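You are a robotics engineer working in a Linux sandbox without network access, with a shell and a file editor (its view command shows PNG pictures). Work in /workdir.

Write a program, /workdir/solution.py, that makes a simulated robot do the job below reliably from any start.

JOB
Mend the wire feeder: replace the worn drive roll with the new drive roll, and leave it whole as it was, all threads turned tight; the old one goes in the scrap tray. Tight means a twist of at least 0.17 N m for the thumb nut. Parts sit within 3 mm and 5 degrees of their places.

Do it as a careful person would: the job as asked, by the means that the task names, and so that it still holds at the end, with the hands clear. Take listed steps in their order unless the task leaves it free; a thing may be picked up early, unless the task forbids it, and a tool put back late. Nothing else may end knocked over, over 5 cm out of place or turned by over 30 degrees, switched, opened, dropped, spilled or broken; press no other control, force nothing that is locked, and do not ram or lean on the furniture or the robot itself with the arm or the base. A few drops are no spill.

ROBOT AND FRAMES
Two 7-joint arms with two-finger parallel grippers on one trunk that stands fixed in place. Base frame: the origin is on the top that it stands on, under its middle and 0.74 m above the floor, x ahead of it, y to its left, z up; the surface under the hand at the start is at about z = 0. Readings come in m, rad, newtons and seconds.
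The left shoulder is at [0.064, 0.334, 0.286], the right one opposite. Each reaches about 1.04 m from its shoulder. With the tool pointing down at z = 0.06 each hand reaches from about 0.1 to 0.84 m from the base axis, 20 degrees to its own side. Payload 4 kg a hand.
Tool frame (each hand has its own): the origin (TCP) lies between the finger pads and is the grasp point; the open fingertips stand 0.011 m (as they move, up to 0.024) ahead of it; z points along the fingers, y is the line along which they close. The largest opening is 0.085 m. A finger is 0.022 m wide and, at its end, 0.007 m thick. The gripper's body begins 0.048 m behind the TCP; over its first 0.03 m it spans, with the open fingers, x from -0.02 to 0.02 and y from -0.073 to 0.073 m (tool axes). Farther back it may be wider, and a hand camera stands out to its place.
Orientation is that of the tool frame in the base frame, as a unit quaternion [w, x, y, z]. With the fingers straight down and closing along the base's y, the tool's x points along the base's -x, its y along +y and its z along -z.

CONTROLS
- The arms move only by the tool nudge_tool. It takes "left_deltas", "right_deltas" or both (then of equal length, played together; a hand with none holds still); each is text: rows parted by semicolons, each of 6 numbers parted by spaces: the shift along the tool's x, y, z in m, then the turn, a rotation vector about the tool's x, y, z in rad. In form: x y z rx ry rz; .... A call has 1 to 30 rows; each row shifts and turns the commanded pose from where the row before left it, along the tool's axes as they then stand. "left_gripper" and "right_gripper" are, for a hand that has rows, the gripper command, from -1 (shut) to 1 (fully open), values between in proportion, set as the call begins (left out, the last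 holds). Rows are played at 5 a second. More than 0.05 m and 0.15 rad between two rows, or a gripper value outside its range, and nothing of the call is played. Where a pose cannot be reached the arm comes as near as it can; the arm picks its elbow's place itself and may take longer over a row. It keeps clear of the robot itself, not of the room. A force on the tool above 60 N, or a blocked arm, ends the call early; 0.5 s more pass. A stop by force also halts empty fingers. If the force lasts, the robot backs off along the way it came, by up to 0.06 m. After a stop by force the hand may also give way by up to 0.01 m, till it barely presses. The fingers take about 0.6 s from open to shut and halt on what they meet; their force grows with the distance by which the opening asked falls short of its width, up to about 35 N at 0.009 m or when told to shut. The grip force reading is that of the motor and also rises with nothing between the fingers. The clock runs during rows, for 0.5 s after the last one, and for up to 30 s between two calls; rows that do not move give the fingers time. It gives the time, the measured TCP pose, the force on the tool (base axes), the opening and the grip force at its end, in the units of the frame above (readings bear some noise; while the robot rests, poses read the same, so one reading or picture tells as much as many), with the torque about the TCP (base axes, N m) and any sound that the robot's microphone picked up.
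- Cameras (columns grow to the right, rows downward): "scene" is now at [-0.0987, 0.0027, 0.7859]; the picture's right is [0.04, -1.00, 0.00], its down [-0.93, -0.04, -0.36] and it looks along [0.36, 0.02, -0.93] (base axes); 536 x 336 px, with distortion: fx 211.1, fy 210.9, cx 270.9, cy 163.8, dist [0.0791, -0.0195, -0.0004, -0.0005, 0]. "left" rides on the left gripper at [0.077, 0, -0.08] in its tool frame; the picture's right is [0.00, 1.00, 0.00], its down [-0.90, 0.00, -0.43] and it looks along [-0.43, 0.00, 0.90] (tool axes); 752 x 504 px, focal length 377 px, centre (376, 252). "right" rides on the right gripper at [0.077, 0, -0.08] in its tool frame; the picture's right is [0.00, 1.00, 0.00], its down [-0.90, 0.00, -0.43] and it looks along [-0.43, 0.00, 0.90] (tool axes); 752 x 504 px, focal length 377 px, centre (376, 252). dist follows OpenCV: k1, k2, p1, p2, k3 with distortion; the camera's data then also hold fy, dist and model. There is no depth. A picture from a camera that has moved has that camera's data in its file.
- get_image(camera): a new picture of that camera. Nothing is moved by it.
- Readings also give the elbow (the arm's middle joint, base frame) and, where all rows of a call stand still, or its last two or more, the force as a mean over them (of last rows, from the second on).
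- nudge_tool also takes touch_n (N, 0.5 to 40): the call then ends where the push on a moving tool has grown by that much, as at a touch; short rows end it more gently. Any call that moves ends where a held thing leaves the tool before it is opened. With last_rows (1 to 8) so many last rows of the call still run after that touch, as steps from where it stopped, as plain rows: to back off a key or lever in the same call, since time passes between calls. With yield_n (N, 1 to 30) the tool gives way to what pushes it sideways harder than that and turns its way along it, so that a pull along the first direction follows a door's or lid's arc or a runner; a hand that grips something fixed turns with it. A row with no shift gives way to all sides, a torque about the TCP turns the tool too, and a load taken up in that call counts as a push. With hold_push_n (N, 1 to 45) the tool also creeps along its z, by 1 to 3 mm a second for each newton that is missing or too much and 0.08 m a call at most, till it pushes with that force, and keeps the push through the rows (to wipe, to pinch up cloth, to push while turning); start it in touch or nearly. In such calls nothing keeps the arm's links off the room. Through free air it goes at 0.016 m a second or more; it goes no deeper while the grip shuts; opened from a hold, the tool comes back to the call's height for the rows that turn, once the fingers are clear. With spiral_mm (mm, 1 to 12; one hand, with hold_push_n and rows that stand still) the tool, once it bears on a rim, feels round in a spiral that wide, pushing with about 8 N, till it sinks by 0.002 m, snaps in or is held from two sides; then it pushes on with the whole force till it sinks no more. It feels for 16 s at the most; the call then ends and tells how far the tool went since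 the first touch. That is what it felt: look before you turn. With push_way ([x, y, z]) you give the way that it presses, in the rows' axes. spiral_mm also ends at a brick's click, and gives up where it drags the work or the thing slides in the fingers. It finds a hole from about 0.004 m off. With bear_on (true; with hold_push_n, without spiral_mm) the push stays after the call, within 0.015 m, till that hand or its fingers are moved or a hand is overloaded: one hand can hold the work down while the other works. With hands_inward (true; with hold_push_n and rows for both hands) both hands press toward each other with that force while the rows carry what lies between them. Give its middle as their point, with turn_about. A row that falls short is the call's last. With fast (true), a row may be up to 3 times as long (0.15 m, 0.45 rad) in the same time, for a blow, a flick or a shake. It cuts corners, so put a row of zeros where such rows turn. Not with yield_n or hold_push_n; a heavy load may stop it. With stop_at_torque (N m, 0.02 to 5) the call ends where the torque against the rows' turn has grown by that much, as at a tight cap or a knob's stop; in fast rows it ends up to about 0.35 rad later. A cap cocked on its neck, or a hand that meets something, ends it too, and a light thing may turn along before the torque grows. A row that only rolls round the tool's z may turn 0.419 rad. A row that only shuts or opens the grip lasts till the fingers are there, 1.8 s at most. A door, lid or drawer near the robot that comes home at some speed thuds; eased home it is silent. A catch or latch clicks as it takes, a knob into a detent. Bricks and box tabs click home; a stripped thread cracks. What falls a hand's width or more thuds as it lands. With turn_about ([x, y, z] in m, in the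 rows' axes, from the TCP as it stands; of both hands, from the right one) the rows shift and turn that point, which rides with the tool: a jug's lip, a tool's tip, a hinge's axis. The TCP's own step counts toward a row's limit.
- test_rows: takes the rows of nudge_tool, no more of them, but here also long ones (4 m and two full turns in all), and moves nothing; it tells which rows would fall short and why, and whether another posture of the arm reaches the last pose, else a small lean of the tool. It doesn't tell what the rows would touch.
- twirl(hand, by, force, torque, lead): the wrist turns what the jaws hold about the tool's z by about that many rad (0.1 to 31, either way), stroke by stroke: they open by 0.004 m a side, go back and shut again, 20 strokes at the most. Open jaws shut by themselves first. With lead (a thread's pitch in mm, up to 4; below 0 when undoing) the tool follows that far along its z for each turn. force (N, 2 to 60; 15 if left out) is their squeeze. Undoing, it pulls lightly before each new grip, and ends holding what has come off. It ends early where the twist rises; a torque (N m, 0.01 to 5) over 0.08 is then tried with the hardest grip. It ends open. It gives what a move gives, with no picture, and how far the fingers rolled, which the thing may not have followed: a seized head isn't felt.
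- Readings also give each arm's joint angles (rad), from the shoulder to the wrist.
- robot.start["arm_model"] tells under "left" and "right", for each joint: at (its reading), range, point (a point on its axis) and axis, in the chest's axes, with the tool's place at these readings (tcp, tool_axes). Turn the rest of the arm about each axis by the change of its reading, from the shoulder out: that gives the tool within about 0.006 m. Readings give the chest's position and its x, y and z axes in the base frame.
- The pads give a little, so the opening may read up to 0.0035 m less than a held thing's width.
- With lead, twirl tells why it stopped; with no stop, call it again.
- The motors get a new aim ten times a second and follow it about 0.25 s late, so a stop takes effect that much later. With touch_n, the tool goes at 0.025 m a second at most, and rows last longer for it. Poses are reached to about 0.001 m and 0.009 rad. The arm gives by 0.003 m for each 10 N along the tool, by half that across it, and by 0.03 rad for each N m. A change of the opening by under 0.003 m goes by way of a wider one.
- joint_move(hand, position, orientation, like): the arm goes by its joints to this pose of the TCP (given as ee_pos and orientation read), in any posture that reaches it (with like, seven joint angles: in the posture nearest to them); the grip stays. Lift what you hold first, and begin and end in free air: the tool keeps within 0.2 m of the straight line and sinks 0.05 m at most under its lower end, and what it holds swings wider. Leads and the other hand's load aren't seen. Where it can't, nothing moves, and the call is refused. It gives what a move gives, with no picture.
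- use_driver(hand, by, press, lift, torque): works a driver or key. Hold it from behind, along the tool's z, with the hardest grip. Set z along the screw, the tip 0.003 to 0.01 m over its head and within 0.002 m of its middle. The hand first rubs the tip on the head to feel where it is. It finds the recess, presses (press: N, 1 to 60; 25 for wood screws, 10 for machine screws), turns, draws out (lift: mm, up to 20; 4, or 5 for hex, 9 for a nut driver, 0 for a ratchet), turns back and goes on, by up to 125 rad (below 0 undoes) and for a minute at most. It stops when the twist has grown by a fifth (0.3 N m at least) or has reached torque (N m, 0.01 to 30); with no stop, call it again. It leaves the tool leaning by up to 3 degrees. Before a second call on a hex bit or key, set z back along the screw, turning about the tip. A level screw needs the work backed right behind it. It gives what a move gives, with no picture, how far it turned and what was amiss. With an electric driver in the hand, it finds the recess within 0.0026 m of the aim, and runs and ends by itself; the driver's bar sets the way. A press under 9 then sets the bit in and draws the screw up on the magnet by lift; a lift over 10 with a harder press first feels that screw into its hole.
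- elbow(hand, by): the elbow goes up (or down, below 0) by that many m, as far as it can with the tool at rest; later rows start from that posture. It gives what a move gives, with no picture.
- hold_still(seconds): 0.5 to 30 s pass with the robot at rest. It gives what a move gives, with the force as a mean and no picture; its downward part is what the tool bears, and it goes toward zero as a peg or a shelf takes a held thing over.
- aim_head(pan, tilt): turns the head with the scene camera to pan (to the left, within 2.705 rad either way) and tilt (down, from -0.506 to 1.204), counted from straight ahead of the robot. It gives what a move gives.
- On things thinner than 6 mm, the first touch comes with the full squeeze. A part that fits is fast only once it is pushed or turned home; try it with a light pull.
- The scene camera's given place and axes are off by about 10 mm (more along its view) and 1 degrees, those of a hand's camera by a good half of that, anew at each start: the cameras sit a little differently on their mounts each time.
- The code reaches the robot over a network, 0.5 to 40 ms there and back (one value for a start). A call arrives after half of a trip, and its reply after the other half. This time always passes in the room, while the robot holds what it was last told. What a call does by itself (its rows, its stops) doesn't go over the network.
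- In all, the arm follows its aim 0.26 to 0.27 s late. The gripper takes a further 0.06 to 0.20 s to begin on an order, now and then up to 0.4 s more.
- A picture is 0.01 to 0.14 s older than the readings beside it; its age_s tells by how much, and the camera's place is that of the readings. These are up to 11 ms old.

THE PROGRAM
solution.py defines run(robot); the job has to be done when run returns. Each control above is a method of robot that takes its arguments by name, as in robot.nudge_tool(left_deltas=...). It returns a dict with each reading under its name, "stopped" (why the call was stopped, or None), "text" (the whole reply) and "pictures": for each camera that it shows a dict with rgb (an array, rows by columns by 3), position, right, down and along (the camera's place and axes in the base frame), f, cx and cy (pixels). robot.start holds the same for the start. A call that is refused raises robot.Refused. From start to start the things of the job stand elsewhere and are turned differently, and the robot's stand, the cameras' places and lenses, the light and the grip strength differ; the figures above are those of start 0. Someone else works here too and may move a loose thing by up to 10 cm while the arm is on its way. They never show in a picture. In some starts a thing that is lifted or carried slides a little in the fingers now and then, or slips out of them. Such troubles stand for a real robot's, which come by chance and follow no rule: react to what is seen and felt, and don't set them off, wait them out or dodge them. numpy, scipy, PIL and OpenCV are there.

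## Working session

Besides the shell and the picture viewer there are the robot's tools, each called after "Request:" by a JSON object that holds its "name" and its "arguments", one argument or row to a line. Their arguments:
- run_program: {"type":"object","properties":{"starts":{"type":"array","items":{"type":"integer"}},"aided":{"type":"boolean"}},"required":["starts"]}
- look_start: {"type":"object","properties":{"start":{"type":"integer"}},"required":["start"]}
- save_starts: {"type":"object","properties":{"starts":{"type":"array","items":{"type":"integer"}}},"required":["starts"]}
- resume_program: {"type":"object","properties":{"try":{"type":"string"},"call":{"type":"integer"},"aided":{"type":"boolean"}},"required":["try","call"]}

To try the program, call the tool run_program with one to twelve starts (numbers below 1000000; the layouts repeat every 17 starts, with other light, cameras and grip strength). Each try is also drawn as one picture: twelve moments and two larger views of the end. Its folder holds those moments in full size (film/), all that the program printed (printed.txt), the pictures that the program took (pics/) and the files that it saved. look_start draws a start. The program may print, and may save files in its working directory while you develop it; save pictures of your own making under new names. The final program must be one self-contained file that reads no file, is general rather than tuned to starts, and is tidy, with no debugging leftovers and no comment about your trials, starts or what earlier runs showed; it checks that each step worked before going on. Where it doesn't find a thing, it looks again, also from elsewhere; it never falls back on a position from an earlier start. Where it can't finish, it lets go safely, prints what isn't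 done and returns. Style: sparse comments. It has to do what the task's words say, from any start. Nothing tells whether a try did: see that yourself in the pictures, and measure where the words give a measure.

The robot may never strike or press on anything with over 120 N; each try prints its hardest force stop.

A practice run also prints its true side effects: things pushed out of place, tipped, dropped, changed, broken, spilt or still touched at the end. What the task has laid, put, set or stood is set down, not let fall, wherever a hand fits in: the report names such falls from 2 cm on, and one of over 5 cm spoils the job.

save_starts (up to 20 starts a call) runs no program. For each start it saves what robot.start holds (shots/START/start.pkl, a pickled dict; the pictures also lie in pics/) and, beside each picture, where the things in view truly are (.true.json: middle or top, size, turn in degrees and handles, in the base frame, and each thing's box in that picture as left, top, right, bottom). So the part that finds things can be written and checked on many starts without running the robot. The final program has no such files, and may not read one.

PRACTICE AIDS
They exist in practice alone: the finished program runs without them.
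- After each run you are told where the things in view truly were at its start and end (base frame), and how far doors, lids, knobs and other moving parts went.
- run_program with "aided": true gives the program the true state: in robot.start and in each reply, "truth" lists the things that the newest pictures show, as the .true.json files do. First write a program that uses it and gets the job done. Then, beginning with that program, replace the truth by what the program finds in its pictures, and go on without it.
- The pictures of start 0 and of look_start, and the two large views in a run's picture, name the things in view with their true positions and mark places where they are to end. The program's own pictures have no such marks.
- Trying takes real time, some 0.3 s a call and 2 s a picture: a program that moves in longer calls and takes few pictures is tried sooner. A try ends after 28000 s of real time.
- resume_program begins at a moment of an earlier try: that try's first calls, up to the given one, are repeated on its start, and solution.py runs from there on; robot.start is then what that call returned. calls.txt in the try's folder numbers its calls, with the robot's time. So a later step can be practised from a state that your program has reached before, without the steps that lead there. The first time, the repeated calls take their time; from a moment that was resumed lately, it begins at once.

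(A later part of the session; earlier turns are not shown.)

View /workdir/runs/024_start16/film.png

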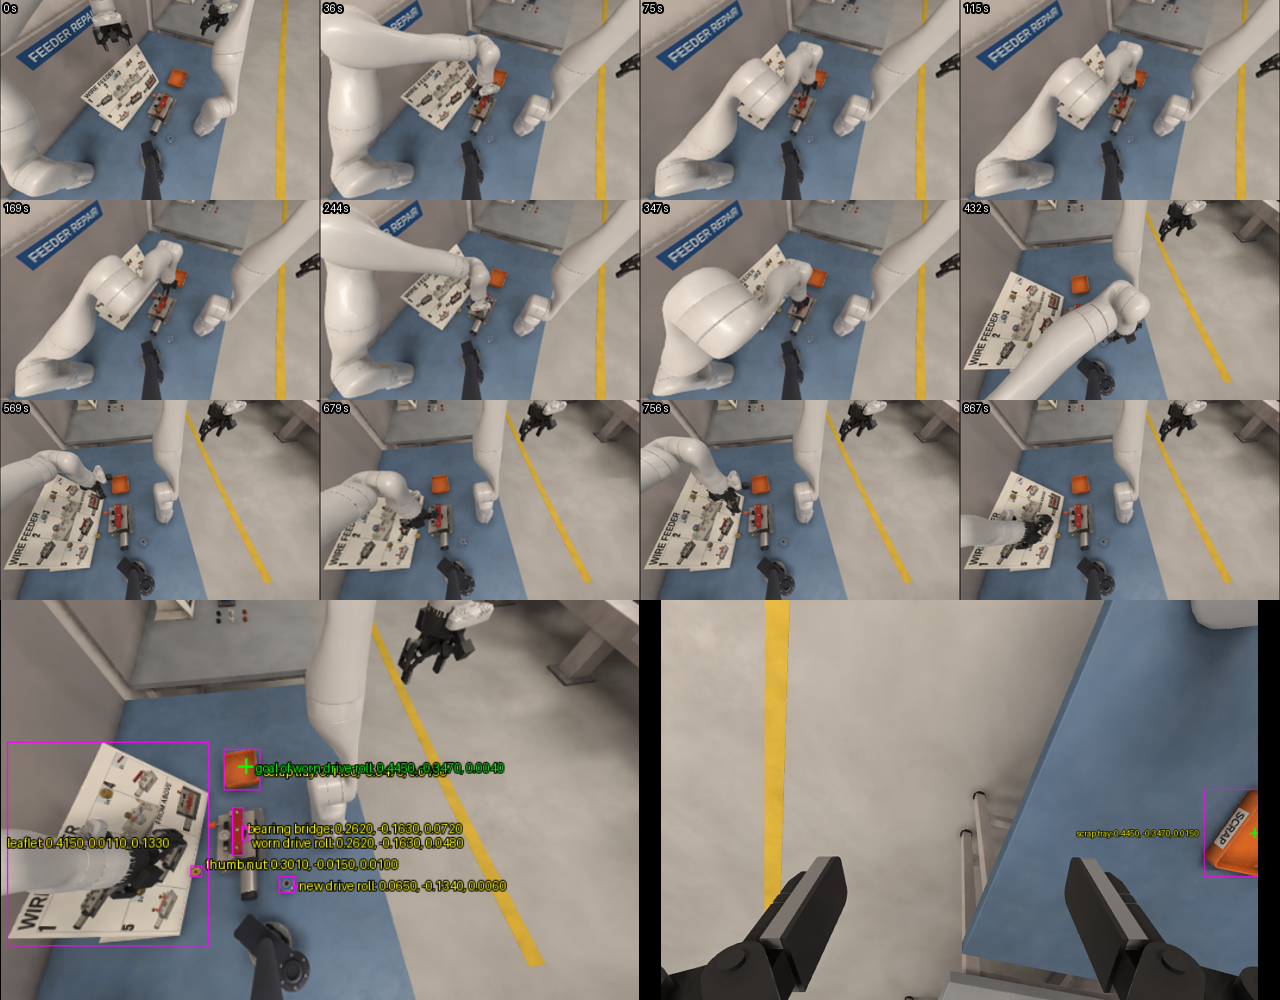

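```bash
cd /workdir && ls && wc -l src/*.py && cat build.sh && cat src/a_geometry.py src/b_models.py
```

```text
__pycache__
build.sh
calls.log
col.py
cond.py
dev.py
drops.txt
dump.py
e.py
lg.sh
lib0.py
m1.log
m2.log
mkres.py
mock.py
mont.py
pics
pk.py
rep.py
runs
shots
sm.py
solution.py
src
src_015
src_018
start0
sub.py
t1.py
t2.py
t_cal.py
t_crop.py
t_dim.py
t_f.py
t_fit.py
t_lay.py
t_loc.py
t_m2.py
t_map.py
t_mast.py
t_nut.py
t_ov.py
t_plan.py
t_scene.py
tri.py
  226 src/a_geometry.py
   97 src/b_models.py
  374 src/c_vision.py
  294 src/d_arm.py
   94 src/e_bench.py
  206 src/f_eyes.py
  244 src/g_hands.py
  361 src/h_job.py
   71 src/z_debug.py
 1967 total
#!/bin/sh
cd /workdir
if [ "$1" = final ]; then cat src/[a-y]_*.py | python3 -c "import sys;sys.stdout.write(sys.stdin.read().rstrip()+'\n')" > solution.py; else cat src/[a-y]_*.py src/z_debug.py > solution.py; fi
python3 -m py_compile solution.py && wc -l solution.py
"""Replace the drive roll of a wire feeder, working from camera pictures and touch."""

from contextlib import suppress
from functools import cache, cached_property, partial
from itertools import pairwise, product, takewhile

import cv2
import numpy as np
from scipy import ndimage
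from scipy.optimize import least_squares
from scipy.spatial.transform import Rotation

MM = 0.001
X, Y, Z = np.eye(3)
norm = np.linalg.norm


class Stuck(Exception):
    """A step cannot be done."""


class HemmedIn(Stuck):
    """There is no room for the fingers round a part."""


class Slipped(Stuck):
    """The held part has left the fingers."""


# ---------------------------------------------------------------- geometry

def turn(vector):
    if np.ndim(vector) == 1:
        return cv2.Rodrigues(np.array(vector, float))[0]
    return Rotation.from_rotvec(vector).as_matrix()


def turn_vector(matrix):
    return Rotation.from_matrix(matrix).as_rotvec()


def frame(position=(0, 0, 0), axes=None):
    pose = np.eye(4)
    pose[:3, 3] = position
    if axes is not None:
        pose[:3, :3] = axes
    return pose


def flat(x, y, yaw, z=0.0):
    return frame((x, y, z), turn(Z * yaw))


def half_turned(pose):
    return pose @ flat(0, 0, np.pi)


def apply(pose, points):
    return np.asarray(points) @ pose[:3, :3].T + pose[:3, 3]


def inverse(pose):
    return frame(-pose[:3, :3].T @ pose[:3, 3], pose[:3, :3].T)


def raised(pose, by):
    return frame(Z * by) @ pose


def backed(pose, by):
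    return pose @ frame(-Z * by)


def apart(pose, other):
    return norm(pose[:3, 3] - other[:3, 3])


def unit(vector):
    return vector / np.maximum(norm(vector, axis=-1, keepdims=True), 1e-12)


def wrap(angle):
    return (angle + np.pi) % (2 * np.pi) - np.pi


def yaw_of(pose):
    return np.arctan2(pose[1, 0], pose[0, 0])


def tilt_of(pose):
    return np.arccos(np.clip(pose[2, 2], -1, 1))


def swing(start, end):
    """Shortest turn vector from one direction to another."""
    axis = np.cross(start, end)
    return unit(axis) * np.arctan2(norm(axis), start @ end)


def grid(*axes):
    return np.stack(np.meshgrid(*axes, indexing="ij"), -1).reshape(-1, len(axes))


def both_ways(values):
    return np.unique([values, np.negative(values)])


def circle(radius, z, count=48, x=0.0):
    angle = np.arange(count) * 2 * np.pi / count
    out = np.c_[np.cos(angle), np.sin(angle), np.zeros(count)]
    return out * radius + (x, 0, z), np.cross(Z, out)


class Solid:
    """A box, or a cylinder about its own z, given by its pose and half sizes."""

    def __init__(self, pose, half, is_round=False, colour=None):
        self.pose, self.half = pose, np.asarray(half, float)
        self.is_round, self.colour = is_round, colour

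    def moved(self, pose, grown=0.0):
        return Solid(pose @ self.pose, self.half + grown, self.is_round, self.colour)

    @cached_property
    def bounds(self):
        return self.pose[:3, 3] + np.outer((-1, 1), np.abs(self.pose[:3, :3]) @ self.half)

    def local(self, points):
        return (points - self.pose[:3, 3]) @ self.pose[:3, :3]

    def distance(self, points):
        p = self.local(points)
        gap = np.abs(p) - self.half
        if self.is_round:
            gap = np.c_[np.hypot(p[:, 0], p[:, 1]) - self.half[0], gap[:, 2]]
        return norm(np.maximum(gap, 0), axis=1) + np.minimum(gap.max(1), 0)

    def hit(self, eye, rays):
        """Distance along each ray to the surface; infinite where it misses."""
        o, d = self.local(eye), rays @ self.pose[:3, :3] + 1e-12
        near, far = -np.inf, np.inf
        for i in (2,) if self.is_round else (0, 1, 2):
            middle, span = -o[..., i] / d[..., i], self.half[i] / np.abs(d[..., i])
            near, far = np.maximum(near, middle - span), np.minimum(far, middle + span)
        if self.is_round:
            a = d[..., 0] ** 2 + d[..., 1] ** 2
            b = o[..., 0] * d[..., 0] + o[..., 1] * d[..., 1]
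            root = b * b - a * (o[..., 0] ** 2 + o[..., 1] ** 2 - self.half[0] ** 2)
            span = np.sqrt(np.maximum(root, 0))
            near, far = np.maximum(near, (-b - span) / a), np.minimum(far, (span - b) / a)
        return np.where((near < far) & (near > 0), near, np.inf)

    def surface(self, step):
        p = grid(*(np.linspace(-1, 1, int(np.ceil(2 * h / step)) + 1) for h in self.half))
        p = p[np.abs(p).max(1) > 0.999]
        if self.is_round:
            p[:, :2] = unit(p[:, :2]) * np.abs(p[:, :2]).max(1, keepdims=True)
        return apply(self.pose, p * self.half)

    def edges(self, step=3 * MM, bevel=0.6 * MM):
        """Points on the edges and the edges' directions there."""
        if self.is_round:
            lines = [circle(self.half[0], side * (self.half[2] - bevel)) for side in (-1, 1)]
        else:
            lines = []
            for i, h in enumerate(self.half):
                along = np.linspace(-h, h, int(2 * h / step) + 2)[1:-1]
                points = grid(*(along if j == i else (-k, k) for j, k in enumerate(self.half)))
                lines.append((points, np.tile(np.eye(3)[i], (len(points), 1))))
        points, ways = map(np.vstack, zip(*lines))
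        return apply(self.pose, points), ways @ self.pose[:3, :3].T


def box(xs, ys, zs, colour=None):
    ends = np.array([xs, ys, zs]) * MM
    return Solid(frame(ends.mean(1)), np.ptp(ends, axis=1) / 2, colour=colour)


def rod(start, end, radius, colour=None):
    start, end = np.array(start) * MM, np.array(end) * MM
    pose = frame((start + end) / 2, turn(swing(Z, unit(end - start))))
    return Solid(pose, (radius * MM, radius * MM, norm(end - start) / 2), True, colour)


def post(x, y, zs, radius, colour=None):
    return rod((x, y, zs[0]), (x, y, zs[1]), radius, colour)


def placed(solids, pose, grown=0.0):
    return [solid.moved(pose, grown) for solid in solids]


def depth(solids, eye, rays):
    nearest = np.full(rays.shape[:-1], np.inf)
    for solid in solids:
        nearest = np.minimum(nearest, solid.hit(eye, rays))
    return nearest


def clearance(points, solids, enough=0.08):
    """Least distance of the points from the solids, counted up to `enough`."""
    columns, least = points.T.copy(), enough
    low, high = np.array([solid.bounds for solid in solids]).swapaxes(0, 1)
    gaps = np.maximum(low - columns.max(1), columns.min(1) - high).max(1)
    for i in np.flatnonzero(gaps < enough):
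        margin = max(least, 0)
        near = ((columns > low[i, :, None] - margin) & (columns < high[i, :, None] + margin)).all(0)
        if near.any():
            least = min(least, solids[i].distance(points[near]).min())
    return least


def anneal(score, spread, rounds=12, count=120):
    """Maximise a batched score of an offset vector by sampling ever more narrowly."""
    rng = np.random.default_rng(0)
    spread = np.asarray(spread, float)
    best, shape = np.zeros(len(spread)), np.eye(len(spread))
    for _ in range(rounds):
        trials = np.vstack([best, rng.multivariate_normal(best, shape, count)])
        scores = score(trials * spread)
        order = np.argsort(-scores)
        elite = trials[order[:count // 6]] - best
        best, shape = trials[order[0]], 0.3 * shape + 0.7 * elite.T @ elite / len(elite)
    return best * spread, scores[order[0]]


# ---------------------------------------------------------------- shapes (mm)

# The feeder's frame: origin on the bench under the shaft, x along the bridge, y toward the idler.
BASE_PLATE = box((-100, 100), (-65, 65), (0, 4))
TOP_PLATE = box((-78, 78), (-40, 68), (27, 33))
IDLER = post(0, 42, (42, 54), 15)
KNOB = rod((43, 68, 41), (43, 92, 41), 8, "orange")
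MOTOR = rod((-186, -22, 25), (-96, -22, 25), 21)
PINS = [post(0, 0, (42, 76.5), 5), post(-55, 0, (66.5, 86), 3), post(55, 0, (66.5, 86), 3)]
FEEDER = [
    BASE_PLATE, TOP_PLATE, IDLER, KNOB, MOTOR, *PINS,
    box((-76, 48), (-46, 20), (4, 27)),
    box((-96, -76), (-46, 0), (2, 50)),
    box((-43, 48), (35.5, 48.5), (33, 42)),
    rod((43, 48, 41), (43, 68, 41), 2.5),
    post(0, 0, (33, 42), 10), post(0, 42, (54, 59), 5), post(-37, 42, (42, 47), 6),
    *(post(x, y, (4, 9), 6) for x, y in product((-88, 88), (-53, 53))),
    *(post(55 * s, 0, (33, 66.5), 8) for s in (-1, 1)),
    *(box((60 * s, 76 * s), (14, 29), (33, 56)) for s in (-1, 1)),
    *(rod((26 * s, 21, 48), (88 * s, 21, 48), 3.2, "brass") for s in (-1, 1)),
]
TRAY_FLOOR = 4 * MM
TRAY = [
    box((-70, 70), (-55, 55), (0, 4), "orange"),
    *(box((66 * s, 70 * s), (-55, 55), (0, 30), "orange") for s in (-1, 1)),
    *(box((-70, 70), (51 * s, 55 * s), (0, 30), "orange") for s in (-1, 1)),
]
# The leaflet's frame lies in the middle of its lower front edge; the sheet leans back along y.
SHEET = frame(axes=turn(X * 1.10))
LEAFLET = [box((-210, 210), (0, 297), (-4, 0)).moved(SHEET),
           box((-210, 210), (70, 135), (0, 135)), box((-210, 210), (130, 195), (0, 260))]
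WALL = [box((-1500, 1500), (0, 500), (-100, 1500))]
TABLE = box((-2000, 2000), (-2000, 2000), (-500, 0))
MAST = [post(0, 0, (0, 70), 50), box((-110, 78), (-26, 26), (0, 107)),
        rod((5, 0, 100), (-150, 0, 750), 25)]


class Shape:
    """A loose part. Its frame lies in the middle of the band where it is gripped, z up.

    `tips` are the angles from upright at which it can rest on a level face.
    """

    def __init__(self, solids, holes, ring=None, tips=(0, np.pi / 2)):
        self.solids, self.colour, self.tips = solids, solids[0].colour, tips
        self.is_round = solids[0].is_round
        self.holes = np.array(holes) * MM
        self.ring = ring and np.array(ring) * MM
        self.width, self.band = 2 * solids[0].half[1], solids[0].half[2]
        self.points = np.vstack([solid.surface(4 * MM) for solid in solids])
        self.foot = -self.points[:, 2].min()
        self.radius = norm(self.points, axis=1).max()
        self.reversible = len(solids) == 1
        marks = list(self.holes) + [(0, r * MM) for r in ring or ()]
        lines = [solid.edges() for solid in solids]
        lines += [circle(r, z, 24 if r < 8 * MM else 48, x)
                  for x, r in marks for z in (self.band, -self.foot)]
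        self.edges = tuple(map(np.vstack, zip(*lines)))

    def coloured(self, points):
        """Whether the surface has the part's telling colour at these points."""
        if self.ring is None:
            return np.ones(points.shape[:-1], bool)
        radius = np.hypot(points[..., 0], points[..., 1])
        on_ring = (radius > self.ring[0]) & (radius < self.ring[1])
        return on_ring if self.colour == "blue" else ~on_ring


NUT = Shape([post(0, 0, (-5.6, 5.6), 12.35, "brass"), post(0, 0, (-11.1, -5.6), 7.2, "brass")],
            [(0, 4)], tips=(0, 0.82, np.pi / 2, np.pi))
BRIDGE = Shape([box((-70, 70), (-13, 13), (-5, 5), "red")], [(-55, 3.8), (0, 5.5), (55, 3.8)])
COLLAR = Shape([post(0, 0, (-6, 6), 10.8, "brass")], [(0, 6)])
NEW_ROLL = Shape([post(0, 0, (-6, 6), 20, "blue")], [(0, 5.8)], ring=(12.5, 17))
WORN_ROLL = Shape([post(0, 0, (-6, 6), 20, "rust")], [(0, 5.5)], ring=(12.5, 17))


def finger_length(opening):
    """How far the fingertips stand ahead of the TCP."""
    return np.interp(opening / MM, (0, 25, 40, 50, 60, 72, 85),
                     (23.9, 23.8, 22.5, 21.0, 18.9, 15.6, 11.0)) * MM


def finger_solids(opening):
    half, tip = opening / 2 / MM, finger_length(opening) / MM
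    sizes = ((11, 0, 7, 0, 38), (9, 0, 13.5, 6, 45), (20, 1, 17, 39, 62), (14, 1, 26, 43, 62),
             (14, 1, 38, 47, 62), (20, 0, 46, 58, 95))
    return [box((-x, x), (s * (half + inner), s * (half + outer)), (tip - back, tip - front))
            for x, inner, outer, front, back in sizes for s in (-1, 1)]


WRIST = 0.309
HAND_BODY = np.vstack([solid.surface(20 * MM) for solid in (
    box((-38, 38), (-64, 64), (-142, -75)),
    box((35, 98), (-25, 25), (-110, -72)),
    post(0, 0, (-350, -142), 48))])
```

```bash
cd /workdir && cat src/c_vision.py
```

```text
# ---------------------------------------------------------------- vision

def camera_pose(picture):
    axes = np.c_[picture["right"], picture["down"], picture["along"]]
    return frame(picture["position"], turn(turn_vector(axes)))


def fringed(patches, fringe):
    """Those of the patches that have much of the fringe mask round them."""
    labels, count = ndimage.label(patches)
    rims = ndimage.grey_dilation(labels, 7) * ~patches
    fringe_sizes = np.bincount(rims[fringe], minlength=count + 1)
    rim_sizes = np.bincount(rims.ravel(), minlength=count + 1)
    return patches & (fringe_sizes > 0.12 * (rim_sizes + 1))[labels]


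class View:
    """One picture: its camera, its colour classes and what of the hand is in front of it."""

    def __init__(self, picture, mount=None, fingers=()):
        self.given = camera_pose(picture)
        self.mount = np.eye(4) if mount is None else mount
        self.fingers = list(fingers)
        self.focal = np.array([picture["f"], picture.get("fy", picture["f"])])
        self.centre = np.array([picture["cx"], picture["cy"]]) - 0.5
        self.bend = np.asarray(picture.get("dist", (0, 0)))[:2]
        self.rgb = cv2.GaussianBlur(picture["rgb"].astype(np.float32), (0, 0), 0.7)
        self.masks = self.classify()

    def classify(self):
        """Colour classes, with the blue mat as the reference for cast and brightness."""
        cool = np.log((self.rgb[..., 2] + 6) / (self.rgb[..., 0] + 6))
        lit = self.rgb[..., 2] > 45
        mode = np.percentile(cool[lit], 92)
        for _ in range(10):
            mat = lit & (np.abs(cool - mode) < 0.08)
            mode = np.median(cool[mat])
        glare = self.rgb[..., :2].min(-1) > 243
        self.rgb *= np.float32((70, 95, 128)) / np.median(self.rgb[mat], axis=0)
        r, g, b = np.moveaxis(self.rgb + 6, -1, 0)
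        warm, yellow = np.log(r / g), np.log(g / b)
        glare |= np.minimum(r, g) > 210
        brass = (yellow > np.where(g > 200, 0.05, 0.12)) & (warm < 0.55 * yellow) & (g > 25)
        blue = (yellow < -0.44) & (warm + yellow < -0.8) & (b > 50)
        return {
            "glare": glare,
            "mat": (np.abs(warm + yellow + 0.6) < 0.21) & (np.abs(warm - yellow) < 0.15) & (b > 45),
            "paper": (r > 115) & (warm + yellow > -0.36),
            "blue": blue | fringed((yellow < -0.27) & (b > 175) & ~blue, r > 155),
            "red": (warm > 0.25) & (yellow < 0.25 * warm - 0.05) & (r > 40),
            "brass": brass | fringed(glare & ~brass, brass),
            "orange": (warm > 0.25) & (yellow > 0.22) & (warm > 0.55 * yellow) & (r > 50),
            "rust": (warm > 0.09) & (warm < 0.45) & (yellow > 0.2 * warm) & (yellow < 1.2 * warm)
                    & (yellow < 0.33) & (r < 150),
        }

    @property
    def pose(self):
        return self.given @ self.mount

    @property
    def eye(self):
        return self.pose[:3, 3]

    def stretch(self, xy):
        r2 = (xy ** 2).sum(-1, keepdims=True).clip(0, 3)
        return 1 + self.bend[0] * r2 + self.bend[1] * r2 ** 2

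    def project(self, points, pose=None):
        p = apply(inverse(self.pose if pose is None else pose), points)
        xy = p[..., :2] / np.maximum(p[..., 2:], 1e-3)
        return xy * self.stretch(xy) * self.focal + self.centre

    def rays(self, pixels):
        xy = bent = (np.asarray(pixels) - self.centre) / self.focal
        for _ in range(6):
            xy = bent / self.stretch(xy)
        return unit(np.concatenate([xy, np.ones_like(xy[..., :1])], -1)) @ self.pose[:3, :3].T

    def on_level(self, pixels, z):
        rays = self.rays(pixels)
        return self.eye + rays * (z - self.eye[2]) / np.minimum(rays[..., 2:], -1e-3)

    def scale(self, point):
        """Pixels per metre at a point."""
        return self.focal[0] / max(apply(inverse(self.pose), point)[2], 0.02)

    def inside(self, pixels, margin=0):
        size = np.array(self.rgb.shape[1::-1])
        return ((pixels >= margin) & (pixels <= size - 1 - margin)).all(-1)

    def shows(self, colour, points, outside=0.5):
        pixels = np.moveaxis(self.project(points)[..., ::-1], -1, 0)
        return ndimage.map_coordinates(np.float32(self.masks[colour]), pixels, order=1, cval=outside)

    def sees(self, points, solids, slack=1.1 * MM):
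        way = points - self.eye
        nearest = depth(solids + self.fingers, self.eye, unit(way))
        return self.inside(self.project(points), 3) & (nearest > norm(way, axis=-1) - slack)

    def blobs(self, colour, explained=(), least=6):
        """Pixel lists of the patches of one colour that none of the given solids covers."""
        mask = self.masks[colour].copy()
        pixels = np.argwhere(mask)
        covered = np.isfinite(depth(explained, self.eye, self.rays(pixels[:, ::-1])))
        mask[tuple(pixels[covered].T)] = False
        labels, _ = ndimage.label(ndimage.binary_dilation(mask, iterations=2))
        labels *= mask
        sizes = np.bincount(labels.ravel())
        return [np.argwhere(labels == i)[:, ::-1] for i in np.argsort(-sizes)[:20]
                if i and sizes[i] >= least]

    def match_edges(self, points, ways, reach):
        """For model edge points: normals in the picture, matched pixels, and which were found."""
        pixels = self.project(points)
        normals = unit(self.project(points + ways * 1e-4) - pixels)[:, ::-1] * (1, -1)
        steps = np.arange(-reach - 1, reach + 1.01, 0.25)
        probes = np.float32(pixels[:, None] + normals[:, None] * steps[:, None])
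        strips = cv2.remap(self.rgb, probes[..., 0], probes[..., 1], cv2.INTER_CUBIC,
                           borderMode=cv2.BORDER_REPLICATE)
        slope = ndimage.gaussian_filter1d(strips, 2, axis=1, order=1, mode="nearest") * 4
        grey = slope.mean(2, keepdims=True)
        strength = norm(slope - 0.5 * grey, axis=2)
        peaks = (strength == ndimage.maximum_filter1d(strength, 5, axis=1)) & (np.abs(steps) < reach)
        merit = peaks * (strength > 2.5) * np.sqrt(strength) * np.exp(-(steps / reach) ** 2)
        best = merit.argmax(1)
        return normals, pixels + normals * steps[best, None], merit.max(1) > 0


def spread_flat(places, points):
    """The points at each of many (x, y, yaw) places."""
    x, y, yaw = places.T[:, :, None]
    c, s = np.cos(yaw), np.sin(yaw)
    u, v, z = points.T
    return np.stack([x + c * u - s * v, y + s * u + c * v, z + 0 * x], -1)


def match_pattern(view, pattern, starts, spread):
    """Best place on the bench for a pattern of (colour, weight, points), and its score of 0 to 1."""
    def score(places):
        total = 0
        for colour, weight, points in pattern:
            share = view.shows(colour, spread_flat(places, points)).mean(1)
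            total = total + (weight * share if weight > 0 else -weight * (1 - share))
        return total / sum(abs(weight) for _, weight, _ in pattern)

    if not len(starts):
        return None, 0.0
    starts = np.array(starts)
    results = []
    for start in starts[np.argsort(-score(starts))[:6]]:
        offset, value = anneal(lambda d: score(start + d), spread, 10, 90)
        results.append((flat(*(start + offset)), value))
    return max(results, key=lambda result: result[1])


def patch(xs, ys, z, counts=(9, 5)):
    return grid(np.linspace(*xs, counts[0]), np.linspace(*ys, counts[1]), [z]) * MM


def outline(x, y, z):
    return np.vstack([patch((-x, x), (-y, y), z, (12, 2)), patch((-x, x), (-y, y), z, (2, 10))])


def spot_feeder(view):
    pattern = [
        ("red", 3, np.vstack([patch((12 * s, 36 * s), (-9, 9), 76, (5, 4)) for s in (-1, 1)])),
        ("red", -1, patch((-40, 40), (-26, 26), 72, (9, 2))),
        ("brass", 2, np.vstack([circle(8 * MM, 92 * MM, 10, x * MM)[0] for x in (-55, 55)])),
        ("orange", 1, patch((41, 47), (82, 95), 44, (2, 3))),
        ("mat", -1, outline(90, 56, 4)),
        ("mat", -1, patch((-180, -105), (-32, -12), 35)),
        ("mat", 2, np.vstack([patch((-90, 110), (-90, -90), 0, (12, 1)),
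                              patch((125, 150), (-60, 60), 0, (2, 6))])),
    ]
    starts = [(*view.on_level(blob.mean(0), 0.075)[:2], yaw)
              for blob in view.blobs("red") for yaw in np.arange(0, 2 * np.pi, 0.1)]
    return match_pattern(view, pattern, starts, (0.008, 0.008, 0.08))


def spot_tray(view):
    pattern = [("orange", 1, patch((-45, 45), (-30, 30), 15)), ("orange", 1, outline(67, 52, 29)),
               ("orange", -1, outline(75, 60, 29)), ("mat", -2, outline(66, 51, 28))]
    starts = [(*view.on_level(blob.mean(0), 0.015)[:2], yaw)
              for blob in view.blobs("orange", least=40) for yaw in np.arange(0, np.pi, 0.15)]
    return match_pattern(view, pattern, starts, (0.015, 0.015, 0.1))


def spot_leaflet(view, feeder):
    rim = np.vstack([patch((-200, 200), (6, 6), 0, (20, 1)), patch((-203, 203), (6, 140), 0, (2, 8))])
    around = np.vstack([patch((-200, 200), (-10, -10), 0, (20, 1)),
                        apply(SHEET, patch((-222, 222), (0, 60), 0, (2, 6)))])
    face = apply(SHEET, patch((-200, 200), (10, 285), 0, (9, 7)))
    pattern = [("paper", 1, face), ("mat", -1, face), ("paper", 1, apply(SHEET, rim)),
               ("mat", 1.5, around)]
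    span = np.arange(-0.5, 0.5, 0.02)
    starts = grid(span, span, np.arange(-0.9, 0.91, 0.15)) + (*feeder[:2, 3], yaw_of(feeder))
    return match_pattern(view, pattern, starts, (0.015, 0.015, 0.08))


def spot_wall(view, feeder):
    """The wall stands along the mat's far edge, behind the feeder."""
    pixels = np.argwhere(ndimage.binary_opening(view.masks["mat"], iterations=2))[:, ::-1]
    back = apply(inverse(feeder), view.on_level(pixels, 0))[:, 1]
    counts, limits = np.histogram(back, np.arange(0.2, 2, 0.01))
    return feeder @ frame(Y * (limits[np.argmax(counts < 10)] - 0.01))


def spot_specks(view, solids):
    """Places of small, contrasty things on the mat, the likeliest first."""
    grey = np.log(view.rgb[..., 0] + 20)
    detail = cv2.GaussianBlur(np.abs(grey - ndimage.median_filter(grey, 13)), (0, 0), 2.0)
    share = cv2.GaussianBlur(np.float32(view.masks["mat"] | view.masks["blue"]), (0, 0), 6.0)
    detail *= np.clip((share - 0.3) / 0.4, 0, 1)
    peaks = np.argwhere((detail == ndimage.maximum_filter(detail, 7)) & (detail > 0.04))
    peaks = peaks[np.argsort(-detail[tuple(peaks.T)])]
    points = view.on_level(peaks[:, ::-1], 0.01)
    return points[view.sees(points, solids) & (norm(points, axis=1) < 0.9) & (points[:, 0] > -0.1)]


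def nudged(offset):
    return frame(offset[:3], turn(offset[3:]))


def fit_edges(views, model, spread, reaches):
    """Fit an offset vector so that the model's edges meet those in the pictures.

    model(offset, view) gives the camera's pose and the thing's pose, edges and hiding solids.
    Returns the offset and the share of the visible edge points that agree with it.
    """
    spread = np.asarray(spread, float)
    scaled = np.zeros(len(spread))

    def misses(trial):
        gaps = []
        for view, points, normals, found in matches:
            camera, pose = model(trial * spread, view)[:2]
            gaps.append(((view.project(apply(pose, points), camera) - found) * normals).sum(1))
        return np.concatenate(gaps)

    for reach in reaches:
        matches, count = [], 0
        for view in views:
            camera, pose, (points, ways), own, others = model(scaled * spread, view)
            seen_at = view.pose @ inverse(camera) @ pose
            shown = view.sees(apply(seen_at, points), placed(own, seen_at) + others)
            if shown.any():
                normals, found, ok = view.match_edges(apply(seen_at, points[shown]),
                                                      ways[shown] @ seen_at[:3, :3].T, reach)
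                matches.append((view, points[shown][ok], normals[ok], found[ok]))
                count += shown.sum()
        if count < 12:
            return scaled * spread, 0.0
        for _ in range(4):
            weights = 1 / np.sqrt(1 + (misses(scaled) / (0.25 * reach)) ** 2)
            scaled = least_squares(lambda x: np.r_[0.5 * weights * misses(x), x], scaled,
                                   method="lm", max_nfev=60).x
    return scaled * spread, (np.abs(misses(scaled)) < 1.2).sum() / count


def rough_mount(views, feeder):
    """Mount and feeder place under which the two nuts appear where each picture shows them."""
    marks = np.array([(-55, 0, 93), (55, 0, 93), (0, 0, 76.5)]) * MM
    pattern = [("red", 1, np.vstack([patch((10 * s, 34 * s), (-12, 12), 76.5) for s in (-1, 1)])),
               ("brass", 2, np.vstack([circle(r * MM, 93 * MM, 16, x * MM)[0]
                                       for x in (-55, 55) for r in (6, 9, 11, 12)]))]
    seen = [view.project(apply(match_pattern(view, pattern, [(*feeder[:2, 3], yaw_of(feeder))],
                                             (0.01, 0.01, 0.05))[0], marks)) for view in views]
    spread = np.r_[[0.004] * 3, [0.008] * 3, 0.02, 0.02, 0.1]

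    def misses(scaled):
        offset = scaled * spread
        points = apply(feeder @ flat(*offset[6:]), marks)
        gaps = [view.project(points, view.given @ nudged(offset[:6])) - pixels
                for view, pixels in zip(views, seen)]
        return np.r_[np.ravel(gaps) / 3, scaled]

    offset = least_squares(misses, np.zeros(9), loss="soft_l1").x * spread
    return nudged(offset[:6]), feeder @ flat(*offset[6:])


def calibrate(views, mount, feeder, fitted):
    """Fit the camera's mount and the feeder's place to several pictures of it."""
    solids = FEEDER + [solid for shape, seat in fitted for solid in placed(shape.solids, seat)]
    lines = [solid.edges(5 * MM) for solid in (BASE_PLATE, TOP_PLATE, IDLER)]
    lines += [(apply(seat, shape.edges[0]), shape.edges[1]) for shape, seat in fitted]
    edges = tuple(map(np.vstack, zip(*lines)))

    def model(offset, view):
        return view.given @ mount @ nudged(offset[:6]), feeder @ flat(*offset[6:]), edges, solids, []

    spread = np.r_[[0.004] * 3, [0.008] * 3, 0.01, 0.01, 0.05]
    offset, agreement = fit_edges(views, model, spread, (10, 7, 5, 3, 3, 2))
    return mount @ nudged(offset[:6]), feeder @ flat(*offset[6:]), agreement


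def shifted(pose, offsets, axes):
    """The pose after each of many shifts and turns about its origin, given in these axes."""
    poses = np.tile(pose, (len(offsets), 1, 1))
    poses[:, :3, 3] += offsets[:, :3] @ axes.T
    poses[:, :3, :3] = turn(offsets[:, 3:] @ axes.T) @ pose[:3, :3]
    return poses


def overlap(shape, views, point, others):
    """A batched score of poses near a point: how well the part covers the pixels of its colour."""
    twins = placed([solid for solid in others if solid.colour == shape.colour], np.eye(4), MM)
    samples = []
    for view in views:
        half = (shape.radius + 12 * MM) * view.scale(point)
        span = np.linspace(-half, half, 34 if shape.is_round else 50)
        pixels = np.rint(grid(span, span) + view.project(point)).astype(int)
        pixels = pixels[view.inside(pixels)]
        rays = view.rays(pixels)
        shown, glare = (view.masks[name][pixels[:, 1], pixels[:, 0]] for name in (shape.colour, "glare"))
        stray = shown & np.isinf(depth(twins, view.eye, rays))
        samples.append((view.eye, rays, depth(others + view.fingers, view.eye, rays), shown | glare, stray))

    def score(poses):
        right, wrong = 0, 1
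        for eye, rays, limit, shown, stray in samples:
            origin, ways = (eye - poses[:, None, :3, 3]) @ poses[:, :3, :3], rays @ poses[:, :3, :3]
            reach = depth(shape.solids, origin, ways)
            covers = (reach < limit + 2 * MM) & shape.coloured(
                origin + ways * np.minimum(reach, 9)[..., None])
            right = right + (covers & stray).sum(1)
            wrong = wrong + (stray & ~covers).sum(1) + 0.6 * (covers & ~shown).sum(1)
        return right / (right + wrong)

    return score


def fit_part(shape, views, guess, spread, others, axes=np.eye(3)):
    """The part's pose near a guess, and how well colours and edges bear it out (0 to 1)."""
    score = overlap(shape, views, guess[:3, 3], others)
    offset, _ = anneal(lambda trials: score(shifted(guess, trials, axes)), spread, 9, 72)
    results = []
    for start in (guess, shifted(guess, offset[None], axes)[0]):
        def model(trial, view):
            return view.pose, shifted(start, trial[None], axes)[0], shape.edges, shape.solids, others

        offset, agreement = fit_edges(views, model, spread, (6, 4, 3, 2, 2))
        pose = shifted(start, offset[None], axes)
        results.append((pose[0], np.sqrt(agreement * score(pose)[0])))
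    return results[int(results[1][1] > results[0][1] + 0.01)]


def fit_tipped(shape, views, point, tip, spread, others):
    """Fits of a part tipped by about so much, from the two most promising headings."""
    yaws = np.arange(12) * np.pi / 6 if shape.is_round else np.arange(24) * np.pi / 24
    starts = np.array([frame(point, turn(Z * yaw) @ turn(X * tip)) for yaw in yaws])
    order = np.argsort(-overlap(shape, views, point, others)(starts))
    count = 1 if shape.is_round and tip % np.pi == 0 else 2
    return [fit_part(shape, views, start, spread, others) for start in starts[order[:count]]]


def locate(shape, views, point, others):
    """A part's likeliest pose near a point and its merit: at rest on the bench, or lying anyhow."""
    fits = [(None, 0.0)]
    floor = 0.1 - depth(others, point * (1, 1, 0) + Z * 0.1, -Z[None])[0]
    if floor < 5 * MM:
        spread = 5 * MM, 5 * MM, 0, 0, 0, 0.25 if shape.is_round else 0.06
        for tip in shape.tips:
            height = floor - (shape.points @ turn(X * tip)[2]).min()
            start = views[-1].on_level(views[-1].project(point), height)
            fits += fit_tipped(shape, views, start, tip, spread, others)
    if len(views) > 1:
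        spread = np.r_[[0.003 + 0.08 * shape.radius] * 3, [0.25] * 3]
        fits += [(pose, 0.9 * merit) for tip in {0.82, *shape.tips}
                 for pose, merit in fit_tipped(shape, views, point, tip, spread, others)
                 if apply(pose, shape.points)[:, 2].min() > -3 * MM]
    return max(fits, key=lambda fit: fit[1])
```

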